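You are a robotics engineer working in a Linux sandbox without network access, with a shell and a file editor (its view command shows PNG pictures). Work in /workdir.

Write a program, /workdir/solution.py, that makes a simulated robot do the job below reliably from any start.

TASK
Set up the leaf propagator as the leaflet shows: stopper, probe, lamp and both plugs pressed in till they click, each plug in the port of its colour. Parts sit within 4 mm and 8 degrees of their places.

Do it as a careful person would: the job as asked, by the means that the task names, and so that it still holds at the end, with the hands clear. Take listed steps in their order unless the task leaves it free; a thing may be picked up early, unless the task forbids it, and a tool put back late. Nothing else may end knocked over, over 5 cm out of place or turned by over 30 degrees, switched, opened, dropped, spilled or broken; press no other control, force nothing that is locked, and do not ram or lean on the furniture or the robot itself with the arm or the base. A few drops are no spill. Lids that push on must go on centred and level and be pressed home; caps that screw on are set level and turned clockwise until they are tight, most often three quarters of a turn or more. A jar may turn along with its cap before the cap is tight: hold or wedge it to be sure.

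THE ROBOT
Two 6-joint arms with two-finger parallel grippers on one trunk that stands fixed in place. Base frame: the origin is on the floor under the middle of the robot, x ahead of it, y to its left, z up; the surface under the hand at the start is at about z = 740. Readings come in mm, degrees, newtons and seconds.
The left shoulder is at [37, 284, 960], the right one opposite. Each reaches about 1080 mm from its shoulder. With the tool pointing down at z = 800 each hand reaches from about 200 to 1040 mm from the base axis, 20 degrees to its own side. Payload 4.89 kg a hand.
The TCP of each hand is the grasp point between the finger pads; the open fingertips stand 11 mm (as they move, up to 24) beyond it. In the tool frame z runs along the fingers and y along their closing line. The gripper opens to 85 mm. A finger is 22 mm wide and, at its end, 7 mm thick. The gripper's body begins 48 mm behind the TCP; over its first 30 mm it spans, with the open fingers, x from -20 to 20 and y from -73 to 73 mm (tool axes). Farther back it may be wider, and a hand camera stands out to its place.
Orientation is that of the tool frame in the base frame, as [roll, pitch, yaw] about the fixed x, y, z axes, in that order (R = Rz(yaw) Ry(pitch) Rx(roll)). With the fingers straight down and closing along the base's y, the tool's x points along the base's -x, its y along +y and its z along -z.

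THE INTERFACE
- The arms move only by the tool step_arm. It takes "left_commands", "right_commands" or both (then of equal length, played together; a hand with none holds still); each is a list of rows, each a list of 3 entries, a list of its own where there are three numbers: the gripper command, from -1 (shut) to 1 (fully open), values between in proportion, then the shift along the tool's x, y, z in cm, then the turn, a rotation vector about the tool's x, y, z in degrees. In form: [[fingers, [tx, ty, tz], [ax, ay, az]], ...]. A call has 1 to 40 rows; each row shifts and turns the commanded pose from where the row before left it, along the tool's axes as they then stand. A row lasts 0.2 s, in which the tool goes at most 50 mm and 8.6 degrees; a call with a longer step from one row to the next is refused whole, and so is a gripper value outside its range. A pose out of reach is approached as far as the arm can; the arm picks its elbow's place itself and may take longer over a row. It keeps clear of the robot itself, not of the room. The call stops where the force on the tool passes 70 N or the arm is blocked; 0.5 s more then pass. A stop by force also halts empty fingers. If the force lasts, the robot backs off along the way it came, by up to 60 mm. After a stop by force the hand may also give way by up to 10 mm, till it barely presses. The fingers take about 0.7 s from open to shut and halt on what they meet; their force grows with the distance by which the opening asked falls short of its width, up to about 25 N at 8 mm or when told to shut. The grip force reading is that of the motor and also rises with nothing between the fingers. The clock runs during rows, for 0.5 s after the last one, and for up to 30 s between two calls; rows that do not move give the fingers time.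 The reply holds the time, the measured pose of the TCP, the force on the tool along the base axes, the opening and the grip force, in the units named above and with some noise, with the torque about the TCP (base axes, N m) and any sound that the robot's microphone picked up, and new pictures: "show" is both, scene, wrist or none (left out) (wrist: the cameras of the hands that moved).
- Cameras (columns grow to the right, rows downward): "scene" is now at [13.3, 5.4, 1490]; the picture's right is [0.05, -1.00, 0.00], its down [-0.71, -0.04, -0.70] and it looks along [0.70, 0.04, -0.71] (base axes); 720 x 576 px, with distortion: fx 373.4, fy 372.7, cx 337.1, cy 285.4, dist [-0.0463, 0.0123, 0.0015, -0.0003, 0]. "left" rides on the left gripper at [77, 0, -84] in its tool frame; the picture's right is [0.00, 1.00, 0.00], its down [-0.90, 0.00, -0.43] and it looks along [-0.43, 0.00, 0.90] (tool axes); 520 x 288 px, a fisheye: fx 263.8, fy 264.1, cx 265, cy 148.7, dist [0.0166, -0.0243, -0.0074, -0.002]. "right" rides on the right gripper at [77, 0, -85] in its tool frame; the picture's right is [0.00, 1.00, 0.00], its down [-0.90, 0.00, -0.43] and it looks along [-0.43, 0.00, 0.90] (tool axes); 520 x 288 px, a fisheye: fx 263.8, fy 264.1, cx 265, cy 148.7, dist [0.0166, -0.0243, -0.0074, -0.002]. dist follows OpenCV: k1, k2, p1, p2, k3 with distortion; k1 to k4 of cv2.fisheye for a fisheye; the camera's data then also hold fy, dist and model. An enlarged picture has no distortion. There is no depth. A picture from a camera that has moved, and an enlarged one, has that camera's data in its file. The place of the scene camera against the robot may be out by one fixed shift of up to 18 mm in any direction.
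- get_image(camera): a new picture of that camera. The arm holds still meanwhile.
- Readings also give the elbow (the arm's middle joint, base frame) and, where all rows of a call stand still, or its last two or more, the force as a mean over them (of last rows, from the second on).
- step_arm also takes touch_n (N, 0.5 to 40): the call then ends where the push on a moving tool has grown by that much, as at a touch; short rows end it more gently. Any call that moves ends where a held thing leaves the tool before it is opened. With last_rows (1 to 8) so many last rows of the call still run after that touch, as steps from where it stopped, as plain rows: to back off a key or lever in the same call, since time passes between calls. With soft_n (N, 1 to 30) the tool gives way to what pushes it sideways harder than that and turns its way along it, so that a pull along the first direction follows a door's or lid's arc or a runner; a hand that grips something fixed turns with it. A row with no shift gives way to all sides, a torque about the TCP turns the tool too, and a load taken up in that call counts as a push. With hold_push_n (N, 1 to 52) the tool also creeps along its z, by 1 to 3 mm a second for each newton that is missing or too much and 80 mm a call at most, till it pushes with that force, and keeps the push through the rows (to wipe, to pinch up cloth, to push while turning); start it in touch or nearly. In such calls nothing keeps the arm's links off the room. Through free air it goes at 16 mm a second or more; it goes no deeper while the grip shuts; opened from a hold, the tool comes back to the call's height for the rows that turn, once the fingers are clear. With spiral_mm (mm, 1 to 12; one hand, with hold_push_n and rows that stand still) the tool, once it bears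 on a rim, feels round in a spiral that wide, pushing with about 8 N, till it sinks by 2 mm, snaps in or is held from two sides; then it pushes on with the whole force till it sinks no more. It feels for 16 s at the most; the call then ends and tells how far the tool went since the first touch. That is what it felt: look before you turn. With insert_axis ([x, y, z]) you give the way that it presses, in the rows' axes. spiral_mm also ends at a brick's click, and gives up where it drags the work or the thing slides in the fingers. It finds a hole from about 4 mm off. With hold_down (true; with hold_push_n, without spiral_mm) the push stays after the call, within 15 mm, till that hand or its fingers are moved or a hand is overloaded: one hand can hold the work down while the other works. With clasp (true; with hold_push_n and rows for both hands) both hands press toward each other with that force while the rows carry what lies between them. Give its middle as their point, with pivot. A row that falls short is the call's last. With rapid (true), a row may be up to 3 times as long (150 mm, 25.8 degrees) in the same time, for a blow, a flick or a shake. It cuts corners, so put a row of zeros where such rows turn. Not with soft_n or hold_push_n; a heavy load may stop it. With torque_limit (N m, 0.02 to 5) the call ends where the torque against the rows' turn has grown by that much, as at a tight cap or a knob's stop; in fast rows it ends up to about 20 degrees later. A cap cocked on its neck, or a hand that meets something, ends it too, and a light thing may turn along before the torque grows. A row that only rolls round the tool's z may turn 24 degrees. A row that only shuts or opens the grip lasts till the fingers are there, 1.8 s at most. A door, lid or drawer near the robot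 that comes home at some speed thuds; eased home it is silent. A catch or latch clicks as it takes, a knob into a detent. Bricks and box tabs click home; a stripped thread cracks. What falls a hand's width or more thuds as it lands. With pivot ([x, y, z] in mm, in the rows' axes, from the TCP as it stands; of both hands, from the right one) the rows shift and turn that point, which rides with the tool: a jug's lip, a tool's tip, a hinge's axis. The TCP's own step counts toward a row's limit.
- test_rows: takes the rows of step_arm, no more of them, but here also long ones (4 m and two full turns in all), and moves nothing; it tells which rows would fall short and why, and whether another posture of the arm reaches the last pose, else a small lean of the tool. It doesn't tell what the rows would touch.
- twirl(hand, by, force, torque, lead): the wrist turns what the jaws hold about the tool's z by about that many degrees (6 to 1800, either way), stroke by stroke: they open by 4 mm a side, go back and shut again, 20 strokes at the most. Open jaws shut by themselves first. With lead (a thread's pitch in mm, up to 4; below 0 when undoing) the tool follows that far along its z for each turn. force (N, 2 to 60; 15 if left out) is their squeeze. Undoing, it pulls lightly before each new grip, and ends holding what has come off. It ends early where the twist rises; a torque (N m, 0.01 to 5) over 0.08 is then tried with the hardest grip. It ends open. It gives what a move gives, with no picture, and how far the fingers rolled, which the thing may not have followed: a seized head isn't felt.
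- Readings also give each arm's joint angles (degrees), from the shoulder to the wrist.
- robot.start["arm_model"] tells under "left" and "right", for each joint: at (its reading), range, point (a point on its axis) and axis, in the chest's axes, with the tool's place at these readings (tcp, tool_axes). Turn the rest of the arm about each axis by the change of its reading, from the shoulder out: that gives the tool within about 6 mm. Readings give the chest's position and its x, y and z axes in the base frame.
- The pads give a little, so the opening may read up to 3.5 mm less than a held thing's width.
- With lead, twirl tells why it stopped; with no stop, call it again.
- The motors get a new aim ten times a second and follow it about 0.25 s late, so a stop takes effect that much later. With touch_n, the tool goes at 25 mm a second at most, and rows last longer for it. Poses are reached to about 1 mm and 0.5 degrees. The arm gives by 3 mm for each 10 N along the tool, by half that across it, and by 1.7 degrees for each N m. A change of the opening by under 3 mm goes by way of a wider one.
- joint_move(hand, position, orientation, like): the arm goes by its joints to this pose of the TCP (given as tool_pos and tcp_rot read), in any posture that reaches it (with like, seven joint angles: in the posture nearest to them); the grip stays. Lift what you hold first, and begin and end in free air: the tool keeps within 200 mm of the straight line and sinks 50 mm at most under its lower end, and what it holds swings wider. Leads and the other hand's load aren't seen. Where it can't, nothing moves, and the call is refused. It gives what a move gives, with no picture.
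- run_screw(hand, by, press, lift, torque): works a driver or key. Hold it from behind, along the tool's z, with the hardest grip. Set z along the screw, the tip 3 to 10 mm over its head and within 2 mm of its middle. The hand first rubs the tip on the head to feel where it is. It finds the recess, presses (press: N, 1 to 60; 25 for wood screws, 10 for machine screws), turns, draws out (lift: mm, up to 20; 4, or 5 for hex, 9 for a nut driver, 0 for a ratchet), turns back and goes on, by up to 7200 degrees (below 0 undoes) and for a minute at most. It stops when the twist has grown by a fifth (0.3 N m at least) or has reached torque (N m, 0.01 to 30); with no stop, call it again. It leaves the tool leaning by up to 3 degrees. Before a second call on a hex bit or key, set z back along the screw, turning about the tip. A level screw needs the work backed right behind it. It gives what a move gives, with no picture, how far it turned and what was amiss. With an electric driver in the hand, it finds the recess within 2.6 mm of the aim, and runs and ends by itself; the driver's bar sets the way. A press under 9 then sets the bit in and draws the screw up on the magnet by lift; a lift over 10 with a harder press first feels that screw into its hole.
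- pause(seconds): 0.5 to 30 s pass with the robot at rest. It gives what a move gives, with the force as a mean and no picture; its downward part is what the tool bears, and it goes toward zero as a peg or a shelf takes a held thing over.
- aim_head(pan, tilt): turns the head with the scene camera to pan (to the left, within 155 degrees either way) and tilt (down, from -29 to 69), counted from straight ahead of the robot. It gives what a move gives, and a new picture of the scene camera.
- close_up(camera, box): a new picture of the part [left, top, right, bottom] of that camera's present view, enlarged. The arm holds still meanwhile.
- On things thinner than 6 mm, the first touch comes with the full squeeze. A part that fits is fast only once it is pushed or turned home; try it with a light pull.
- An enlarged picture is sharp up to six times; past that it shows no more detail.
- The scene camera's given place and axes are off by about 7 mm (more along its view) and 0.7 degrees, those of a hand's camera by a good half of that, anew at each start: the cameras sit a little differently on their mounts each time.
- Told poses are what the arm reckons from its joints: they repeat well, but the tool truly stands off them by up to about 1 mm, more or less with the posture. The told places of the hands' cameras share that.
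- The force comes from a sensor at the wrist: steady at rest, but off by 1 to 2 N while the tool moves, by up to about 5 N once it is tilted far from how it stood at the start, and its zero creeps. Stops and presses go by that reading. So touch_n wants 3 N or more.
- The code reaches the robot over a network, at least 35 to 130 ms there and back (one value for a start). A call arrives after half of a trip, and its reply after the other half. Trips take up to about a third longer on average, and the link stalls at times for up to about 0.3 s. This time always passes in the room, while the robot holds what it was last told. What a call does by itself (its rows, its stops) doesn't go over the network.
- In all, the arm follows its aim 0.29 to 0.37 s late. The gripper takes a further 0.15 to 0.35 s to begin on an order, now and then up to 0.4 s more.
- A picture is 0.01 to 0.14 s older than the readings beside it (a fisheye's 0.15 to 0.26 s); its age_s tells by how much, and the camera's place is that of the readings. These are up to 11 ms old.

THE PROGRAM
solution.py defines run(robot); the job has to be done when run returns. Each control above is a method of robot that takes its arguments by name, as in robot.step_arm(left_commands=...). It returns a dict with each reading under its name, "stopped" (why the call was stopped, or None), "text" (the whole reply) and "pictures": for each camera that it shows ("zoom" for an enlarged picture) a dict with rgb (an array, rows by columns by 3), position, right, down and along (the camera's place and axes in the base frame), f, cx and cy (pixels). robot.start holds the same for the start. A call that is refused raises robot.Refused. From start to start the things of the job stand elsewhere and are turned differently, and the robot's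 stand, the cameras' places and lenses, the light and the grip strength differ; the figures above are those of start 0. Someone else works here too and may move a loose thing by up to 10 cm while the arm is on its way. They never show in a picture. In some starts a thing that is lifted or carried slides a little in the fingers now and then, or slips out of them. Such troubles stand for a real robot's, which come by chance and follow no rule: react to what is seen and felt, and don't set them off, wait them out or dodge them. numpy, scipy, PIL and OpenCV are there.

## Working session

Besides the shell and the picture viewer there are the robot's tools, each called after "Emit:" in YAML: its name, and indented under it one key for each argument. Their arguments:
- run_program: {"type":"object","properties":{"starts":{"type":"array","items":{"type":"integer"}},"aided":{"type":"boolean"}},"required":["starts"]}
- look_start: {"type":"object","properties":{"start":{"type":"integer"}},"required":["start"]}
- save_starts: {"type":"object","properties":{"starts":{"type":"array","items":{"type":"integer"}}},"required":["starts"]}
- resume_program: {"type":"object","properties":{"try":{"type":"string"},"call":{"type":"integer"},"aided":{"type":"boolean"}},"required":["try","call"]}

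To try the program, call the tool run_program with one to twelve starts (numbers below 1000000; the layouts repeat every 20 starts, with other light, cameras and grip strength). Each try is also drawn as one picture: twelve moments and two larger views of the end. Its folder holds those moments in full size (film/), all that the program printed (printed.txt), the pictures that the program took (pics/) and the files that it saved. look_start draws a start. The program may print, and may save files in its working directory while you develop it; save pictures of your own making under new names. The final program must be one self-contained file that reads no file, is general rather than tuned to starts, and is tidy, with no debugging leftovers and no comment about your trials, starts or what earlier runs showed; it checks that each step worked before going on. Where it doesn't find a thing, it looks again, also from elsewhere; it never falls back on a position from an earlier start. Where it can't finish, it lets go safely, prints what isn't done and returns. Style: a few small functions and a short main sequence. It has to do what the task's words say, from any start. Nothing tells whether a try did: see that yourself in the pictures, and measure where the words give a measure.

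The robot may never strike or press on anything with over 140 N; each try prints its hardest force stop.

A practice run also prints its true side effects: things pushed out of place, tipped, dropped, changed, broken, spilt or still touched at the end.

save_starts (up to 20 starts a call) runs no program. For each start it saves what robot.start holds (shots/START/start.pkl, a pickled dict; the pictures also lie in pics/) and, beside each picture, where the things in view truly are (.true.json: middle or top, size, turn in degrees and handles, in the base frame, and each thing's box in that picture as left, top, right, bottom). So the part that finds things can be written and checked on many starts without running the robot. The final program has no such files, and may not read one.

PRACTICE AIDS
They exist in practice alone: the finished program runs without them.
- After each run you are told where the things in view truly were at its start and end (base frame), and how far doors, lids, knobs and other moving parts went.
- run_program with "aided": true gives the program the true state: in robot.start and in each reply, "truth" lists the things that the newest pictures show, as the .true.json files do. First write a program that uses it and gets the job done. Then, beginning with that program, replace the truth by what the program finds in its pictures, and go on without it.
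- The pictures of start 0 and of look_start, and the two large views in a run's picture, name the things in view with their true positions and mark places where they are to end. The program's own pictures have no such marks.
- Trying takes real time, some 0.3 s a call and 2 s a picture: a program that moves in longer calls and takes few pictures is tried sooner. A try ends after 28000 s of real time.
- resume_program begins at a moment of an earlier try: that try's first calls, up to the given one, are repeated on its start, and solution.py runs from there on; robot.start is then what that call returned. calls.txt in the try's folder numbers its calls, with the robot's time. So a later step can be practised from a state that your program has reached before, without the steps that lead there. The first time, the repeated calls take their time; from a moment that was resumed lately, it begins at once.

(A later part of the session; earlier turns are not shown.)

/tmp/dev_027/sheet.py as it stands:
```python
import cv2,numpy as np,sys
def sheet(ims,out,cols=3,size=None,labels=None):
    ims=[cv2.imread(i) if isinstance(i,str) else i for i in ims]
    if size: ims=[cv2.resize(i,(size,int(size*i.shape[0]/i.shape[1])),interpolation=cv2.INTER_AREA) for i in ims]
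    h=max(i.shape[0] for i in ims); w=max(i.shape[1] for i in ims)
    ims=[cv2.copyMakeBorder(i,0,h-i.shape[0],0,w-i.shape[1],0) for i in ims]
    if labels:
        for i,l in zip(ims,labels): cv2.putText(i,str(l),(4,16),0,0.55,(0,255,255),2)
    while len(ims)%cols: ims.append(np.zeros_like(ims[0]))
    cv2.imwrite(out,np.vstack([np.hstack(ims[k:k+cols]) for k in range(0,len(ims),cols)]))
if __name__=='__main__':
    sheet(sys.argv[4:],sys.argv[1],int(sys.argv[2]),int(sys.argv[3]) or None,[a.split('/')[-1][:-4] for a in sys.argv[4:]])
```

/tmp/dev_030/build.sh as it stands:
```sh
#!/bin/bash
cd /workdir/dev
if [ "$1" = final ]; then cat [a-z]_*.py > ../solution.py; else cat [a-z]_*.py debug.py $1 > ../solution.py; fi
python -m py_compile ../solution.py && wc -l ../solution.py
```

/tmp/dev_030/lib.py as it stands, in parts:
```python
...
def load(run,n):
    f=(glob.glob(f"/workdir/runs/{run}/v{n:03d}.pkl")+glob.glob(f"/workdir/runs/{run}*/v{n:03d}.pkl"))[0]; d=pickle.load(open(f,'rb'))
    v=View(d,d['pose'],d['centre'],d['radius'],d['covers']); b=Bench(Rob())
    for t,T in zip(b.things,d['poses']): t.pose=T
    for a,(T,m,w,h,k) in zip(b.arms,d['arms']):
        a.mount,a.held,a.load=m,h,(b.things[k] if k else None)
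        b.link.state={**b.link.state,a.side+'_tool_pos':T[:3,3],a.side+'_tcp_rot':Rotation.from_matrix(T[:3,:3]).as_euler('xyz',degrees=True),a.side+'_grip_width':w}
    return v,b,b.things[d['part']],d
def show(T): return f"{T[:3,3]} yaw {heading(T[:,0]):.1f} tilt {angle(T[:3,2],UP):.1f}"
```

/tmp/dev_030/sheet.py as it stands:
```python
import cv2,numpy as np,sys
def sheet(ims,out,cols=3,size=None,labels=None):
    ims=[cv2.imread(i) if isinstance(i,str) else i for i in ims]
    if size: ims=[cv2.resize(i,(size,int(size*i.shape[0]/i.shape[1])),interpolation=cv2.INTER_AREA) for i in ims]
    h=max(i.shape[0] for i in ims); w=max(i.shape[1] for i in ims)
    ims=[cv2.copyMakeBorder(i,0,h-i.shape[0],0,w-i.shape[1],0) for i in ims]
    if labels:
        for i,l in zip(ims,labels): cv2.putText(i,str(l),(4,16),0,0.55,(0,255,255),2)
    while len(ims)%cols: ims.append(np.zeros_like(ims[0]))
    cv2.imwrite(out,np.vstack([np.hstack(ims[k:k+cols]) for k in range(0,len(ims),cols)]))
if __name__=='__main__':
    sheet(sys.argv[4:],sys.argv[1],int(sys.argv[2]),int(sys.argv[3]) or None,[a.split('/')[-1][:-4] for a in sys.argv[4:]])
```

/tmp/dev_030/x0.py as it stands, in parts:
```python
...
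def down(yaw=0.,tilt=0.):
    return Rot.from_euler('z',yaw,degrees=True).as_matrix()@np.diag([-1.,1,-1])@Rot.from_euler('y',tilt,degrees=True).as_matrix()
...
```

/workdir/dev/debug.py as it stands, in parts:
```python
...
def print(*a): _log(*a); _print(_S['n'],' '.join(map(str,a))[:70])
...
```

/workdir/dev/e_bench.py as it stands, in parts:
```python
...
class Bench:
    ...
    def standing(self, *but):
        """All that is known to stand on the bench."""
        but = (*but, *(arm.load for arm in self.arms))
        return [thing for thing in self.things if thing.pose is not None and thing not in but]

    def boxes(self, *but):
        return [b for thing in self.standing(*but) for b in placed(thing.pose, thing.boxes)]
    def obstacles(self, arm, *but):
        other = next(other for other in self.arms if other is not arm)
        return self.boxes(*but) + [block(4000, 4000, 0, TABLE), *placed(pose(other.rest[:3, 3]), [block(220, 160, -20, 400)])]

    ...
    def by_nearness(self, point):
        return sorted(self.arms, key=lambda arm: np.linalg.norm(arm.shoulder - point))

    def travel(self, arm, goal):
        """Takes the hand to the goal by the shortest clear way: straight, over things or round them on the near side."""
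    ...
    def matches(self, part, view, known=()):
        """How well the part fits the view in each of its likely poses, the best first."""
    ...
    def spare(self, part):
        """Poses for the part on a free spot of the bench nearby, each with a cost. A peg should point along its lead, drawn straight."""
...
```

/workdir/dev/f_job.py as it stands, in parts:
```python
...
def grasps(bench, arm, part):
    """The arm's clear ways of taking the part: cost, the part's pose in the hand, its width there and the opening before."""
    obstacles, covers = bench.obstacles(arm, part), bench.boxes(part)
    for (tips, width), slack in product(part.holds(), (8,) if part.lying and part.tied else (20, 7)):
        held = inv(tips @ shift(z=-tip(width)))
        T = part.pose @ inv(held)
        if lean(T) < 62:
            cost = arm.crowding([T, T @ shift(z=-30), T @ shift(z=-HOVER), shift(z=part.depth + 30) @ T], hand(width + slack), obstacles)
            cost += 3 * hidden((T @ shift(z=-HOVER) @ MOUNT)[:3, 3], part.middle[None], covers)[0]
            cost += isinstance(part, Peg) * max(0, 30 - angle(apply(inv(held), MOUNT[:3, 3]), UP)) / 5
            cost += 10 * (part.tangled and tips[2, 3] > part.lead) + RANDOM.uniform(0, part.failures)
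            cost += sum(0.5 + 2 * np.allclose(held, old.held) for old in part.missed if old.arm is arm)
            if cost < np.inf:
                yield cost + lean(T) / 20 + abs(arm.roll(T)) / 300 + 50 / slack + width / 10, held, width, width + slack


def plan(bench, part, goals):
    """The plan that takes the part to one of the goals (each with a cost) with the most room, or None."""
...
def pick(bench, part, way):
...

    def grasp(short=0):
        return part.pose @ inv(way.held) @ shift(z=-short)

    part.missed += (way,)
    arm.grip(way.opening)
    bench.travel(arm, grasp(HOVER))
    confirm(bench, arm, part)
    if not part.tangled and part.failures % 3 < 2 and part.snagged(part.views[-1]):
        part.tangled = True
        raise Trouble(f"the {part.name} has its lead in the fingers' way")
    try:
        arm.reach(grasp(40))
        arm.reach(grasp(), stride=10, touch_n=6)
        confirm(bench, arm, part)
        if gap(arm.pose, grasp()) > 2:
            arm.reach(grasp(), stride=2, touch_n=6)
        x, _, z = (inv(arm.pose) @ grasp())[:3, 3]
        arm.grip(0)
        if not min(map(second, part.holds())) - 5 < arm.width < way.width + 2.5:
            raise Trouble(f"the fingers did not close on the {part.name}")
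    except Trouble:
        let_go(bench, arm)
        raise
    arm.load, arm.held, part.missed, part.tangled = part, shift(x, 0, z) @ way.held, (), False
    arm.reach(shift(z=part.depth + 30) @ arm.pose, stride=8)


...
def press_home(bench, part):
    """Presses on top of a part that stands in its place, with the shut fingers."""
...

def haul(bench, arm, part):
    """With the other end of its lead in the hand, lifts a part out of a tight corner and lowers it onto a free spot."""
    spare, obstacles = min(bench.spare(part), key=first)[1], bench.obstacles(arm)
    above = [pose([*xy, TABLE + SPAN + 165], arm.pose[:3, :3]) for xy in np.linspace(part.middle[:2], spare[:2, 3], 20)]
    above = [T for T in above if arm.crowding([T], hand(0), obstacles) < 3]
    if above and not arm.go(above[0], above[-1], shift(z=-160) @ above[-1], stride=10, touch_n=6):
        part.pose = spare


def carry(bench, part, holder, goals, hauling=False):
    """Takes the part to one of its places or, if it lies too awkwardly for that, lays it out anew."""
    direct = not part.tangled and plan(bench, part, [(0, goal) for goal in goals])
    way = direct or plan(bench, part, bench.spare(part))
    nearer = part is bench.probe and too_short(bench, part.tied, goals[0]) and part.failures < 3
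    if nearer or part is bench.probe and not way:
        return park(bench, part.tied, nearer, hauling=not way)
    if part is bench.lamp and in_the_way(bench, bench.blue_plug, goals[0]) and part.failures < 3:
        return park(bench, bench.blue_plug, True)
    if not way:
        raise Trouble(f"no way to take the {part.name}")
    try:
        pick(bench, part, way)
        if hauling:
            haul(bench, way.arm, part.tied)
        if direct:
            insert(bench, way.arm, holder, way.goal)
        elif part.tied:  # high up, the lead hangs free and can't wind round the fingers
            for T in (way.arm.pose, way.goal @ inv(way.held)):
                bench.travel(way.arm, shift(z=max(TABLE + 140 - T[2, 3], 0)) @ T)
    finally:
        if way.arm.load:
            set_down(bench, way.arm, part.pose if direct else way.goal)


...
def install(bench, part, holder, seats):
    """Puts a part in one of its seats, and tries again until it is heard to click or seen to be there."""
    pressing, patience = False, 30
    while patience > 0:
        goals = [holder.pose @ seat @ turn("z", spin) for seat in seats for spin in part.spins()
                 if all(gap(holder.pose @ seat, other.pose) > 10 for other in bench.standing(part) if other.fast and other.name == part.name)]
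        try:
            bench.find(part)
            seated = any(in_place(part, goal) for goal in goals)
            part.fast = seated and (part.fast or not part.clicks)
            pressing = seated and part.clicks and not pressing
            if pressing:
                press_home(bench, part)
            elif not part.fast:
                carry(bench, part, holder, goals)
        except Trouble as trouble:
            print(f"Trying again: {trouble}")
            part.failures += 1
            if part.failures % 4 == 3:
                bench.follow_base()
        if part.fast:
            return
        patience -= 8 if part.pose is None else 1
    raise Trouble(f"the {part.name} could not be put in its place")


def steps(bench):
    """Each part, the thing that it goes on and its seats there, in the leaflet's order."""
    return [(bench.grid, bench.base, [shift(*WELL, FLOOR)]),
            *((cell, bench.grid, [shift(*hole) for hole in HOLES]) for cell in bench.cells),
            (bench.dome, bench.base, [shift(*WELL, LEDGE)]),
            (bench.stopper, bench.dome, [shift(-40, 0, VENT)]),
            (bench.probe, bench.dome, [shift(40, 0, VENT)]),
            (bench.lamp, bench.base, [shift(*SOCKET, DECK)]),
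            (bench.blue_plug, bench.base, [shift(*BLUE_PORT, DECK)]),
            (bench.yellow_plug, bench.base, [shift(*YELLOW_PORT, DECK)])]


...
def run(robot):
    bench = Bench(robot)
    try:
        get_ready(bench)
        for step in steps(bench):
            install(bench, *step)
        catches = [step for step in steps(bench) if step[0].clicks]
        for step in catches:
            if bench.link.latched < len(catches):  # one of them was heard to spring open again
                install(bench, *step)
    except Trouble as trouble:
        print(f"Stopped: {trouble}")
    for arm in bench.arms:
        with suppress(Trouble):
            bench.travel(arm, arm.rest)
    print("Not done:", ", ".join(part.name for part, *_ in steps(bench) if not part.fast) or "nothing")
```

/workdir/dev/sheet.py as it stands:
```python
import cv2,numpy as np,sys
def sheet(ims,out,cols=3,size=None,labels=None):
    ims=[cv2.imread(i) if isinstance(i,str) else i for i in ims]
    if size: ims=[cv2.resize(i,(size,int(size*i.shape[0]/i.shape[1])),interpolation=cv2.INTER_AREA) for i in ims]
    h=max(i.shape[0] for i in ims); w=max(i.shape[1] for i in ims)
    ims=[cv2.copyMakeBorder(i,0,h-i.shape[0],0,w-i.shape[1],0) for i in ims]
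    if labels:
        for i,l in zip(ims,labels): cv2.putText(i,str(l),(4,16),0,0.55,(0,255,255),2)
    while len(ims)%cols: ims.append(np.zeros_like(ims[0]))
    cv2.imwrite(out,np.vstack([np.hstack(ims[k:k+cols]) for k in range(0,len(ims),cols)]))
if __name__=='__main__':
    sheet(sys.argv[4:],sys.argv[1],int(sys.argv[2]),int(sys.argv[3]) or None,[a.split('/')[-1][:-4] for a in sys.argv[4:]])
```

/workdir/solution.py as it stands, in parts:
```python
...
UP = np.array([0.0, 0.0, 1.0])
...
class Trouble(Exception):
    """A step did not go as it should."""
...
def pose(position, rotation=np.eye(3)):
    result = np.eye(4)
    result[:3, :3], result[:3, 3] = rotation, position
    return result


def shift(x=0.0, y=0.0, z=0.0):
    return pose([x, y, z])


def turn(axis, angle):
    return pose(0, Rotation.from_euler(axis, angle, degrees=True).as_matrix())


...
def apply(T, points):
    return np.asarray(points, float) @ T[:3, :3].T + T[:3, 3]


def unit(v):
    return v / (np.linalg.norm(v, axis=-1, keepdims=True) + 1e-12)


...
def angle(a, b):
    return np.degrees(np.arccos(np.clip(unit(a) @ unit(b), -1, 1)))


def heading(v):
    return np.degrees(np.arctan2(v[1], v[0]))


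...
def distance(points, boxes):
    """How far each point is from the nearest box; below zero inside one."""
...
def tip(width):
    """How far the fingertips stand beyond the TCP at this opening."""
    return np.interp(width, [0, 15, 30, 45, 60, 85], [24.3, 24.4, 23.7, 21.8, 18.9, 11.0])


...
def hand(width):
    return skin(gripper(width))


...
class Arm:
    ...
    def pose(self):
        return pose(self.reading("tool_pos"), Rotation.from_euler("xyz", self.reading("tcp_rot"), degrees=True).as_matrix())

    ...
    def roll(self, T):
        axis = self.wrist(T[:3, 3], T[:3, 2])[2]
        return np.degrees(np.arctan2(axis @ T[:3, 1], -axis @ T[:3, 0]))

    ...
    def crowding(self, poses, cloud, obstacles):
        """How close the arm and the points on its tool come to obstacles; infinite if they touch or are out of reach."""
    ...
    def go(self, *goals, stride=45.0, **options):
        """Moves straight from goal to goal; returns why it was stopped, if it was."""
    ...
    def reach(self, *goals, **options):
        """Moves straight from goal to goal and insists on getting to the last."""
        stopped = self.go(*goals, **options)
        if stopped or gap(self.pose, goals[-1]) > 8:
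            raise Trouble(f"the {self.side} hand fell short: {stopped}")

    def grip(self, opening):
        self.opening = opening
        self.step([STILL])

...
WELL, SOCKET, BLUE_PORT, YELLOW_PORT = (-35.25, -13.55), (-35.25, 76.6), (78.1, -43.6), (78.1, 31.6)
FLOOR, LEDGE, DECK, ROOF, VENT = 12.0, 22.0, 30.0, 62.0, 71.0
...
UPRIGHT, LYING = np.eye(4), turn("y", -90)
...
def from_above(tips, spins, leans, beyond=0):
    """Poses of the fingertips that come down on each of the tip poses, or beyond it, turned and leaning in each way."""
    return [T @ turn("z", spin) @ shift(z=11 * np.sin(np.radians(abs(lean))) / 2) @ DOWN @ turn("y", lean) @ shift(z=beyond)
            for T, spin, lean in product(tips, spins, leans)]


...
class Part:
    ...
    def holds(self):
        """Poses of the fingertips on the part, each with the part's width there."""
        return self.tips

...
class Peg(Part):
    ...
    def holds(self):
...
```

```bash
cd /workdir/runs; export OMP_NUM_THREADS=1; pk(){ ls $1/pics | grep zoom.png | sort -n | tail -n $2 | awk -v k=$3 -v d=$1 'NR%k==0{print d"/pics/"$0}'; }; python ../dev/sheet.py /tmp/a.png 7 280 $(pk 035_start180 42 1); python ../dev/sheet.py /tmp/b.png 7 280 $(pk 035_start198 140 4); python ../dev/sheet.py /tmp/c.png 7 280 $(pk 035_start212 56 1 | head -35)
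```

```text
(no output)
```

View /tmp/a.png

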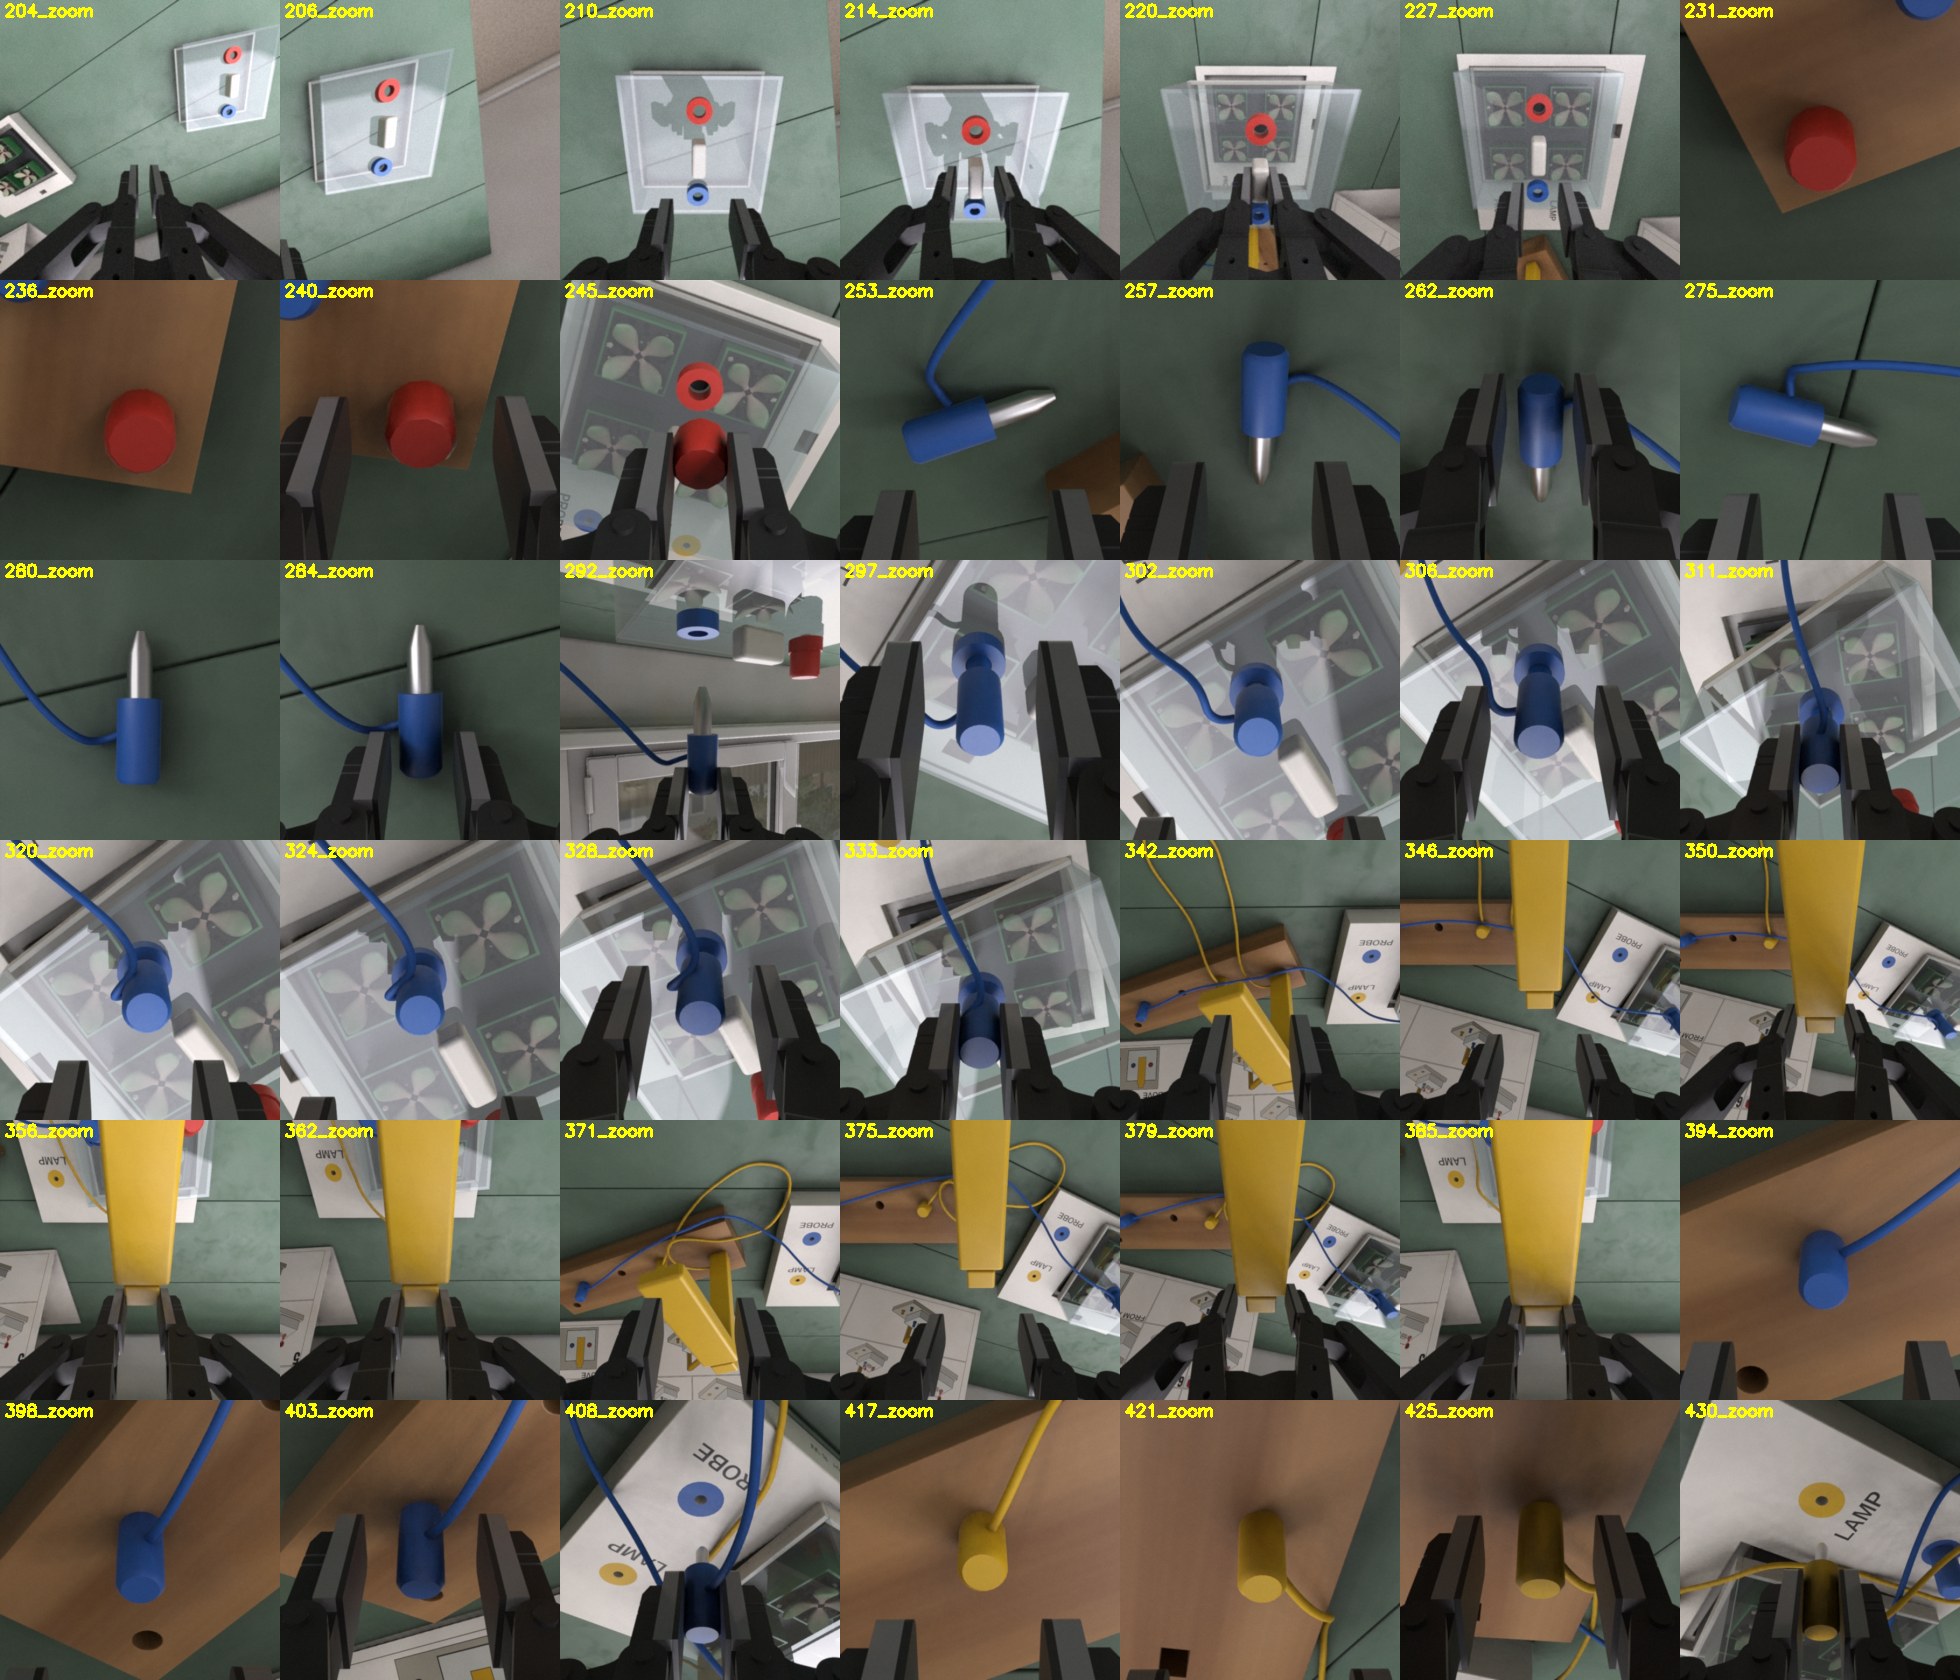

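View /tmp/b.png

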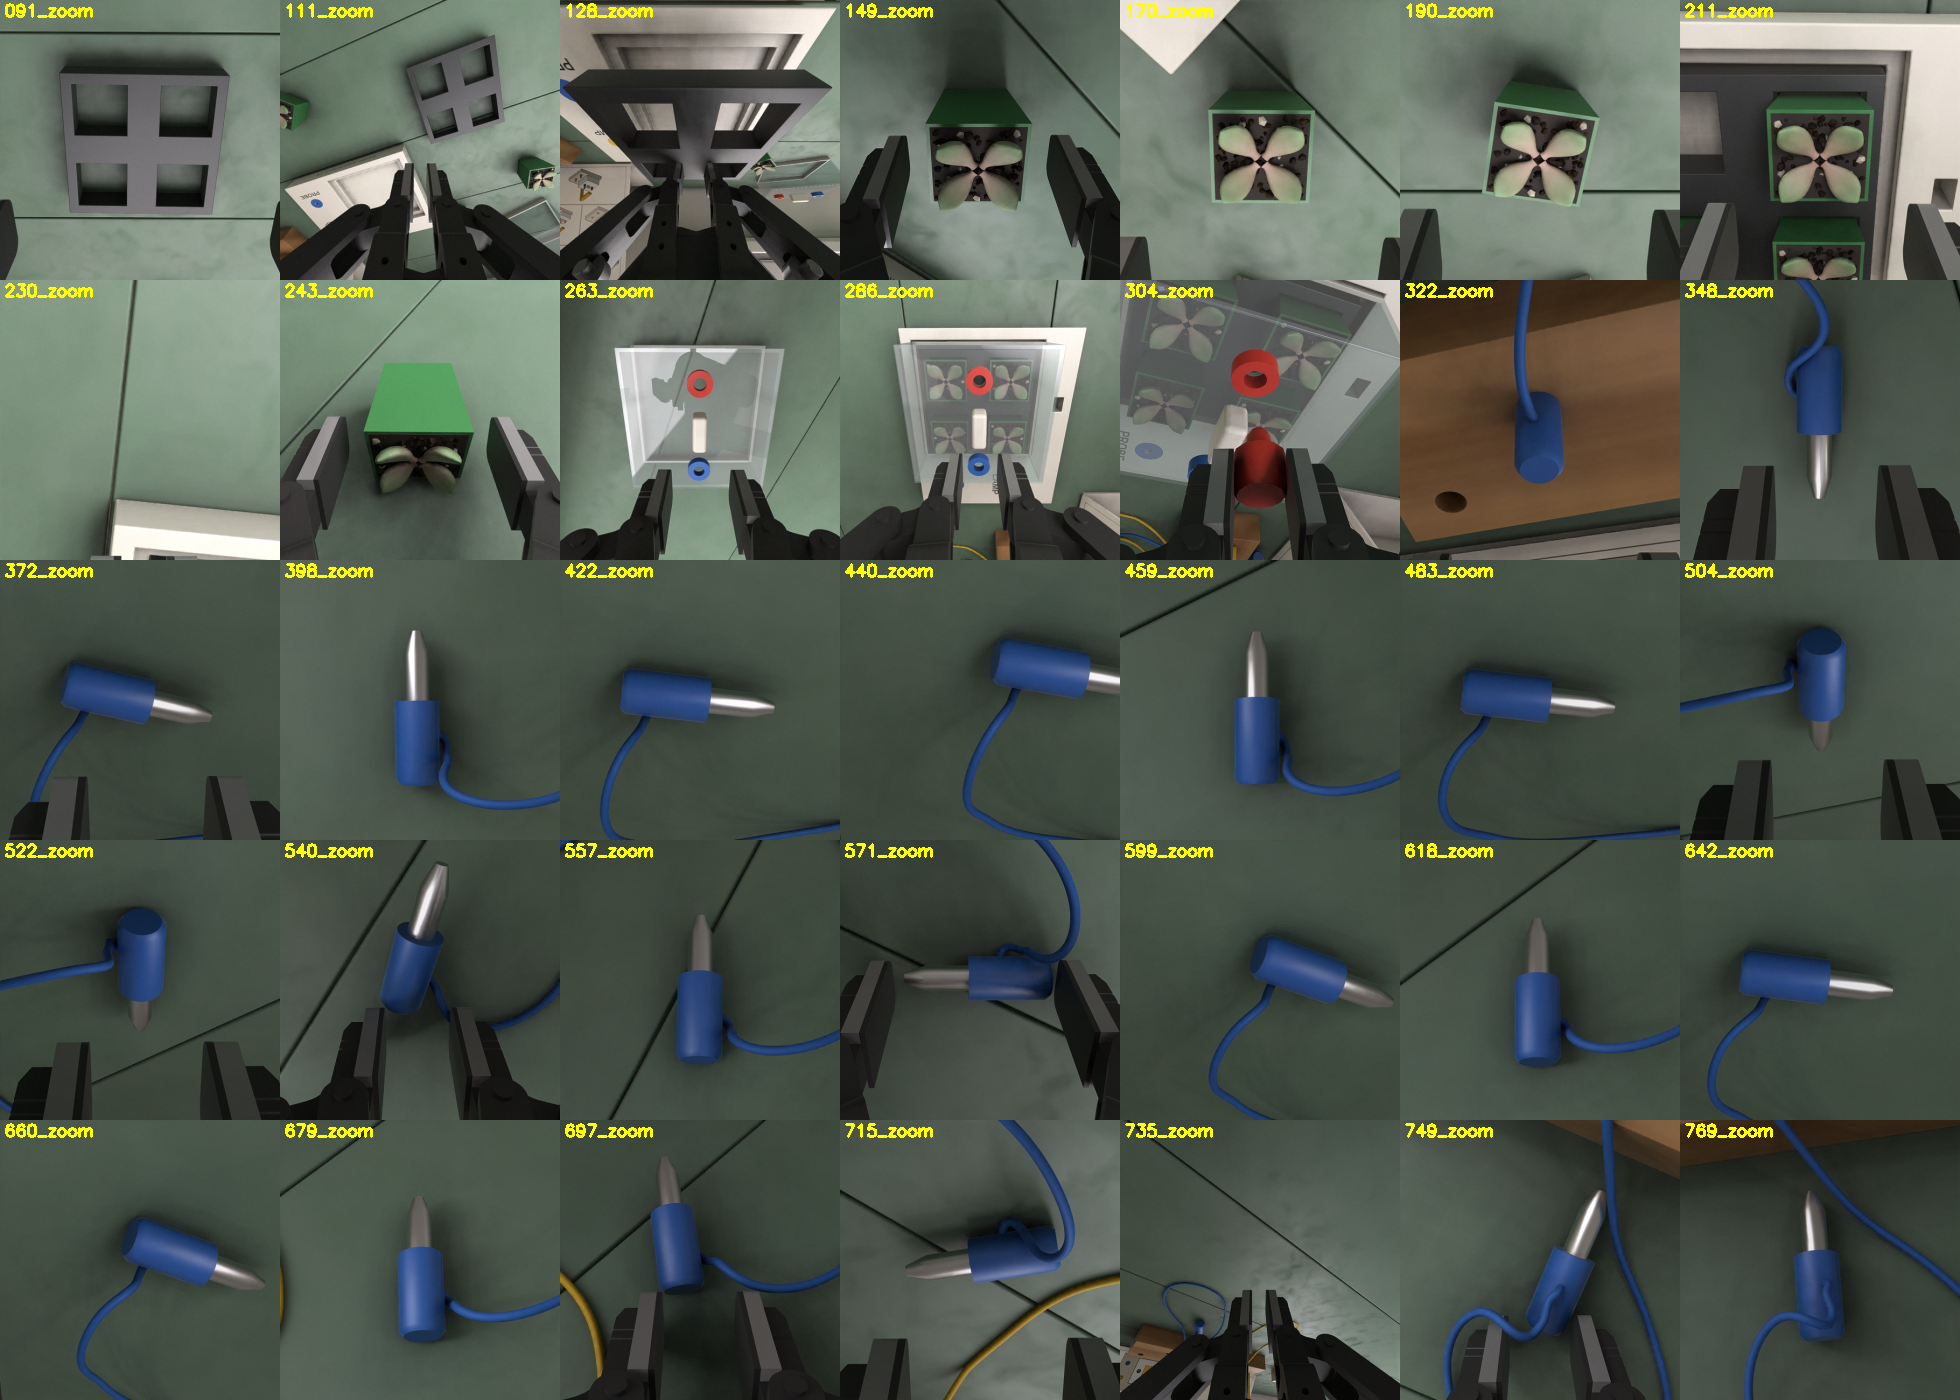

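View /tmp/c.png

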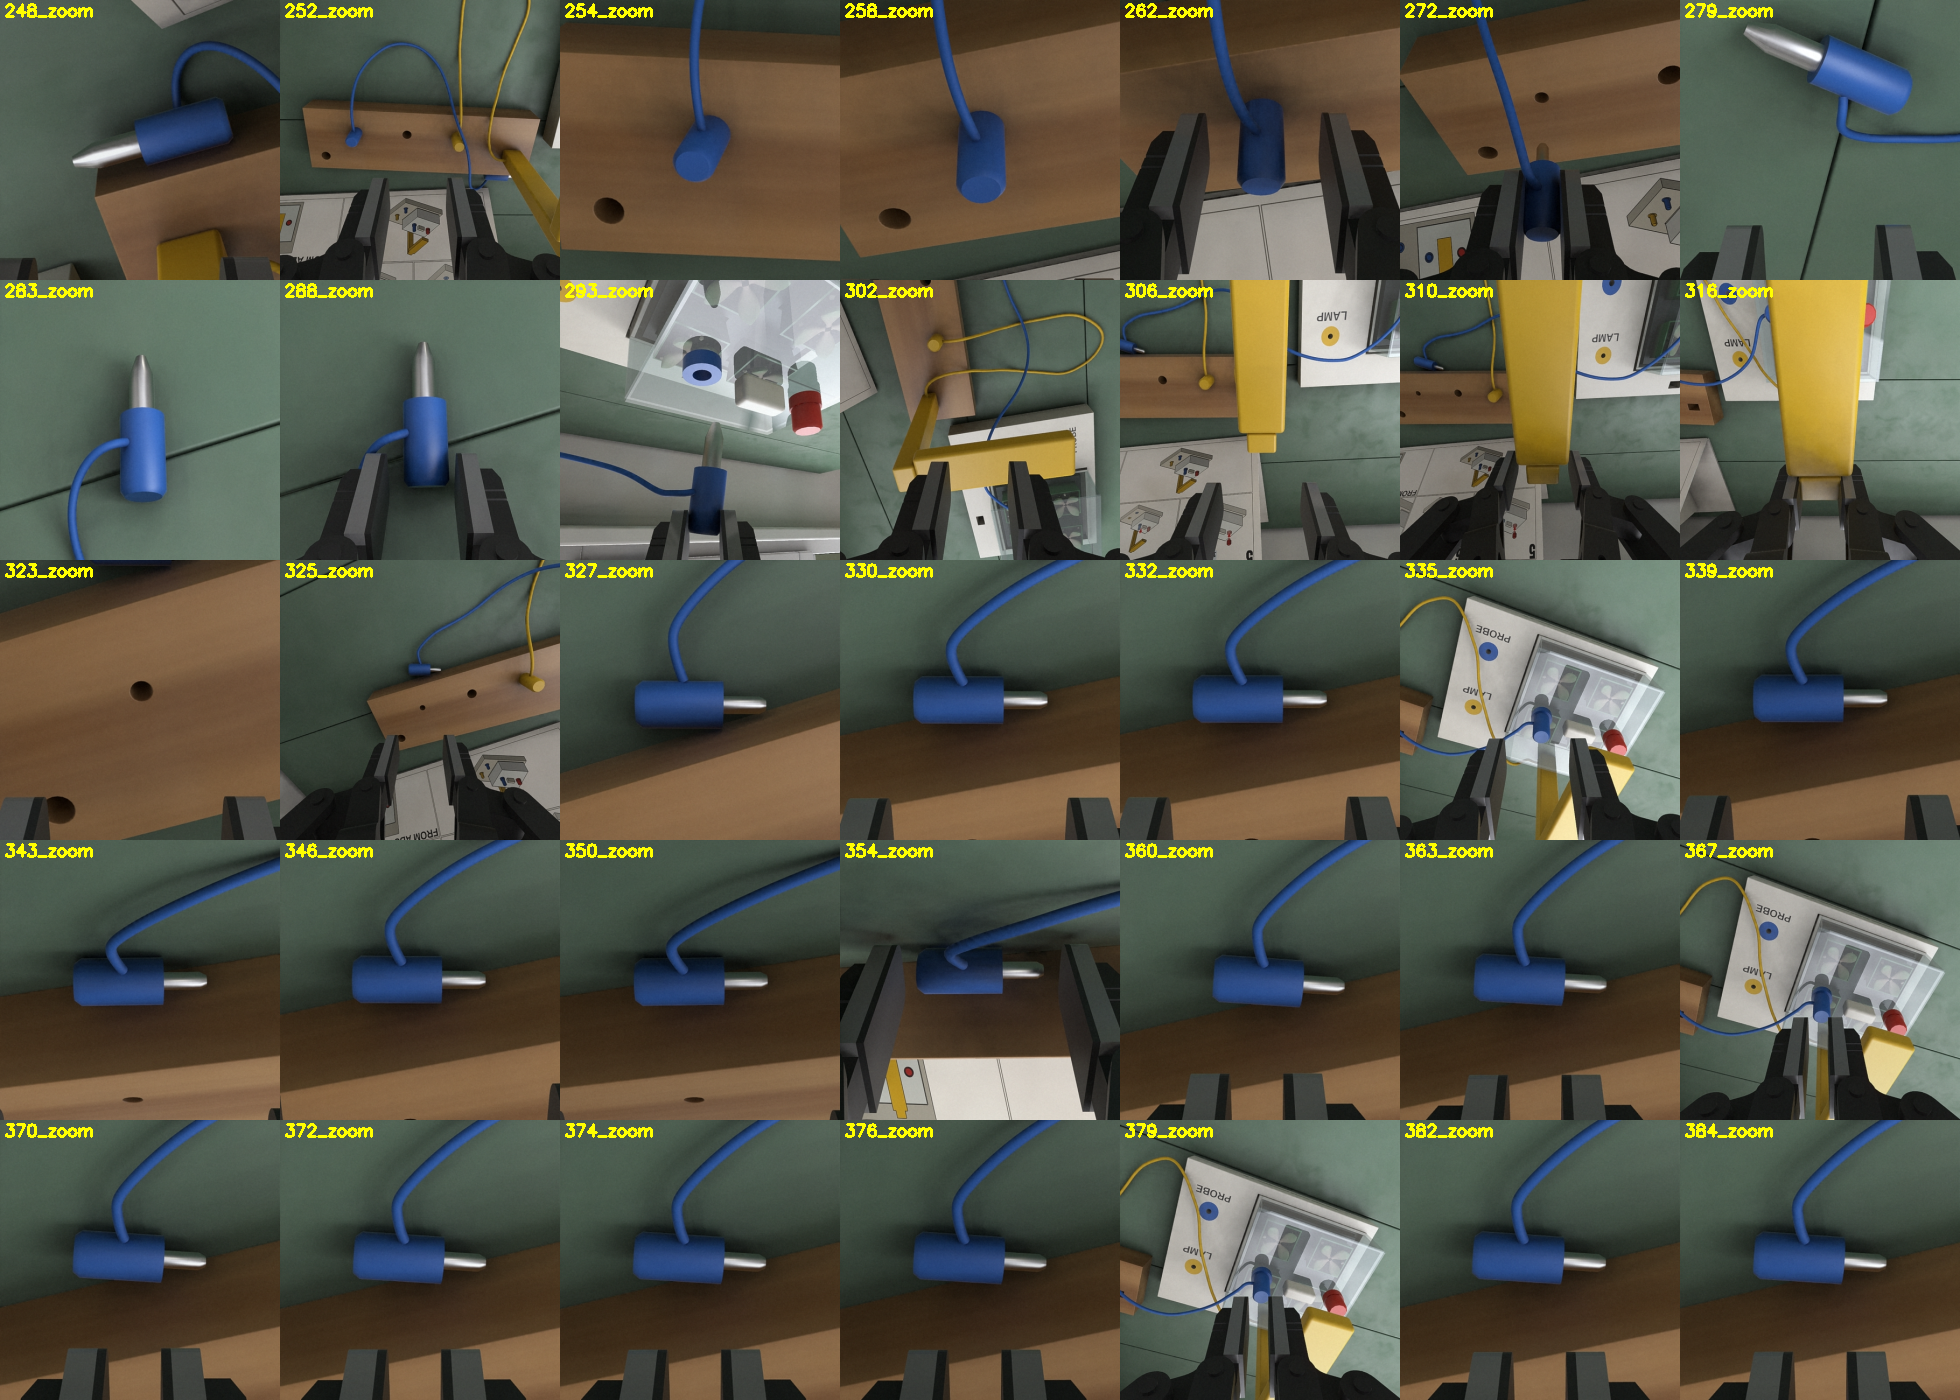

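```bash
cd /workdir/dev; export OMP_NUM_THREADS=1; python - <<'P'
def sub(f,a,b):
    s=open(f).read(); assert s.count(a)==1,(f,a,s.count(a)); open(f,'w').write(s.replace(a,b))
sub('f_job.py','''def haul(bench, arm, part):''','''def started(part, goal):
    """Whether the part stands in its hole, though perhaps not all the way down."""
    x, y, z = (part.pose - goal)[:3, 3]
    return np.hypot(x, y) < 3.5 and -3 < z < part.depth - 4 and angle(part.pose[:3, 2], UP) < min(np.degrees(4 / part.size) + 2, 10)


def draw_out(bench, peg):
    """Bears lightly on a lying peg that no grasp can reach and draws it away from what stands beside it."""
    middle, boxes, across = apply(peg.pose, peg.length / 2 * UP), bench.boxes(peg), unit(np.cross(peg.pose[:3, 2], UP))
    away = max((across, -across), key=lambda way: distance((middle + 20 * way)[None], boxes)[0])
    spots = [pose(middle + peg.width / 2 * UP + out * away) @ turn("z", heading(away)) for out in (0, 3)]
    arm = bench.by_nearness(middle)[0]
    cost, T = min(((arm.crowding([T, shift(z=40) @ T, pose(35 * away) @ T], hand(0), bench.obstacles(arm, peg)) + abs(arm.roll(T)) / 100, T)
                   for T in from_above(spots, range(0, 360, 90), (0, -15, 15, -30, 30), -tip(0))), key=first)
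    if cost == np.inf:
        raise Trouble(f"no way to take the {peg.name}")
    arm.grip(0)
    bench.travel(arm, shift(z=40) @ T)
    arm.reach(shift(z=8) @ T, stride=10)
    arm.go(shift(z=-5) @ T, stride=1, touch_n=3)
    arm.go(pose(35 * away) @ arm.pose, stride=3, touch_n=12)
    arm.go(shift(z=40) @ arm.pose, stride=10)


def haul(bench, arm, part):''')
sub('f_job.py','''    if not way:
        raise Trouble(f"no way to take the {part.name}")
    try:''','''    if not way and part in bench.pegs and part.lying:
        return draw_out(bench, part)
    if not way:
        raise Trouble(f"no way to take the {part.name}")
    try:''')
sub('f_job.py','''    pressing, patience = False, 30
''','''    presses, patience = 0, 30
''')
sub('f_job.py','''            pressing = seated and part.clicks and not pressing
            if pressing:
                press_home(bench, part)
            elif not part.fast:
''','''            if part.clicks and presses < 2 and any(started(part, goal) for goal in goals):
                presses += 1
                press_home(bench, part)
            elif not part.fast:
                presses = 0
''')
sub('f_job.py','''    for (tips, width), slack in product(part.holds(), (8,) if part.lying and part.tied else (20, 7)):''',
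'''    slacks = (20, 7) if not (part.lying and part.tied) else (8, 18) if part.failures > 3 and part.failures % 3 else (8,)
    for (tips, width), slack in product(part.holds(), slacks):''')
sub('f_job.py','''    if not part.tangled and part.failures % 3 < 2 and part.snagged''','''    if not part.tangled and part.failures % 8 < 2 and part.snagged''')
sub('f_job.py','''< arm.width < way.width + 2.5:''','''< arm.width < way.width + (5 if part.tied and part.failures > 2 else 2.5):''')
sub('f_job.py','''            (bench.lamp, bench.base, [shift(*SOCKET, DECK)]),''','''            (bench.dome, bench.base, [shift(*WELL, LEDGE)]),
            (bench.lamp, bench.base, [shift(*SOCKET, DECK)]),''')
sub('f_job.py','''in the leaflet's order."""
    return [(bench.grid''','''in the leaflet's order. The dome is checked again once it bears its parts."""
    return [(bench.grid''')
sub('f_job.py','''", ".join(part.name for part, *_ in steps(bench) if not part.fast)''','''", ".join(part.name for part in dict.fromkeys(map(first, steps(bench))) if not part.fast)''')
sub('e_bench.py','''        but = (*but, *(arm.load for arm in self.arms))
''','''        but = (*but, *(arm.load for arm in self.arms))
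        if any(arm.load is self.dome for arm in self.arms):
            but += tuple(peg for peg in (self.stopper, self.probe) if peg.fast)
''')
P
cat > t22.py <<'P'
from lib import *
v,b,part,d=load('031_start163',351); print('dome',[(round(o,2),show(T)) for o,T in b.matches(b.dome,v,[b.dome.pose])[:1]],show(b.base.pose@shift(*WELL,LEDGE)))
v,b,part,d=load('027_start132',209)
p=b.blue_plug; p.pose=shift(785,-446,747)@turn('z',-116)@LYING@shift(z=-6.5); b.probe.pose=b.dome.pose@shift(40,0,VENT)
print(plan(b,p,b.spare(p)) is not None, distance(p.middle[None],b.boxes(p)))
for a in b.arms:
    a.go=a.reach=lambda *g,**k: print(g[-1][:3,3],g[-1][:3,2],g[-1][:3,0],k); a.grip=lambda o:0
b.travel=lambda a,T: print('travel',a.side,T[:3,3])
draw_out(b,p)
g=b.dome.pose@shift(40,0,VENT); b.probe.pose=shift(1,0,8)@g; print(started(b.probe,g))
b.lamp.pose=g; print(started(b.lamp,g))
P
python t22.py; ./build.sh final; cp ../solution.py /tmp/final_036.py
```

```text
dome [(np.float64(0.78), '[631.3  -29.35 761.74] yaw -89.9 tilt 1.3')] [635.38 -29.42 762.19] yaw -89.9 tilt 0.0
False [5.53]
1483 ../solution.py
Traceback (most recent call last):
  File "/workdir/dev/t22.py", line 9, in <module>
    draw_out(b,p)
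    ~~~~~~~~^^^^^
  File "/workdir/dev/f_job.py", line 251, in draw_out
    raise Trouble(f"no way to take the {peg.name}")
lib.Trouble: no way to take the blue plug
```

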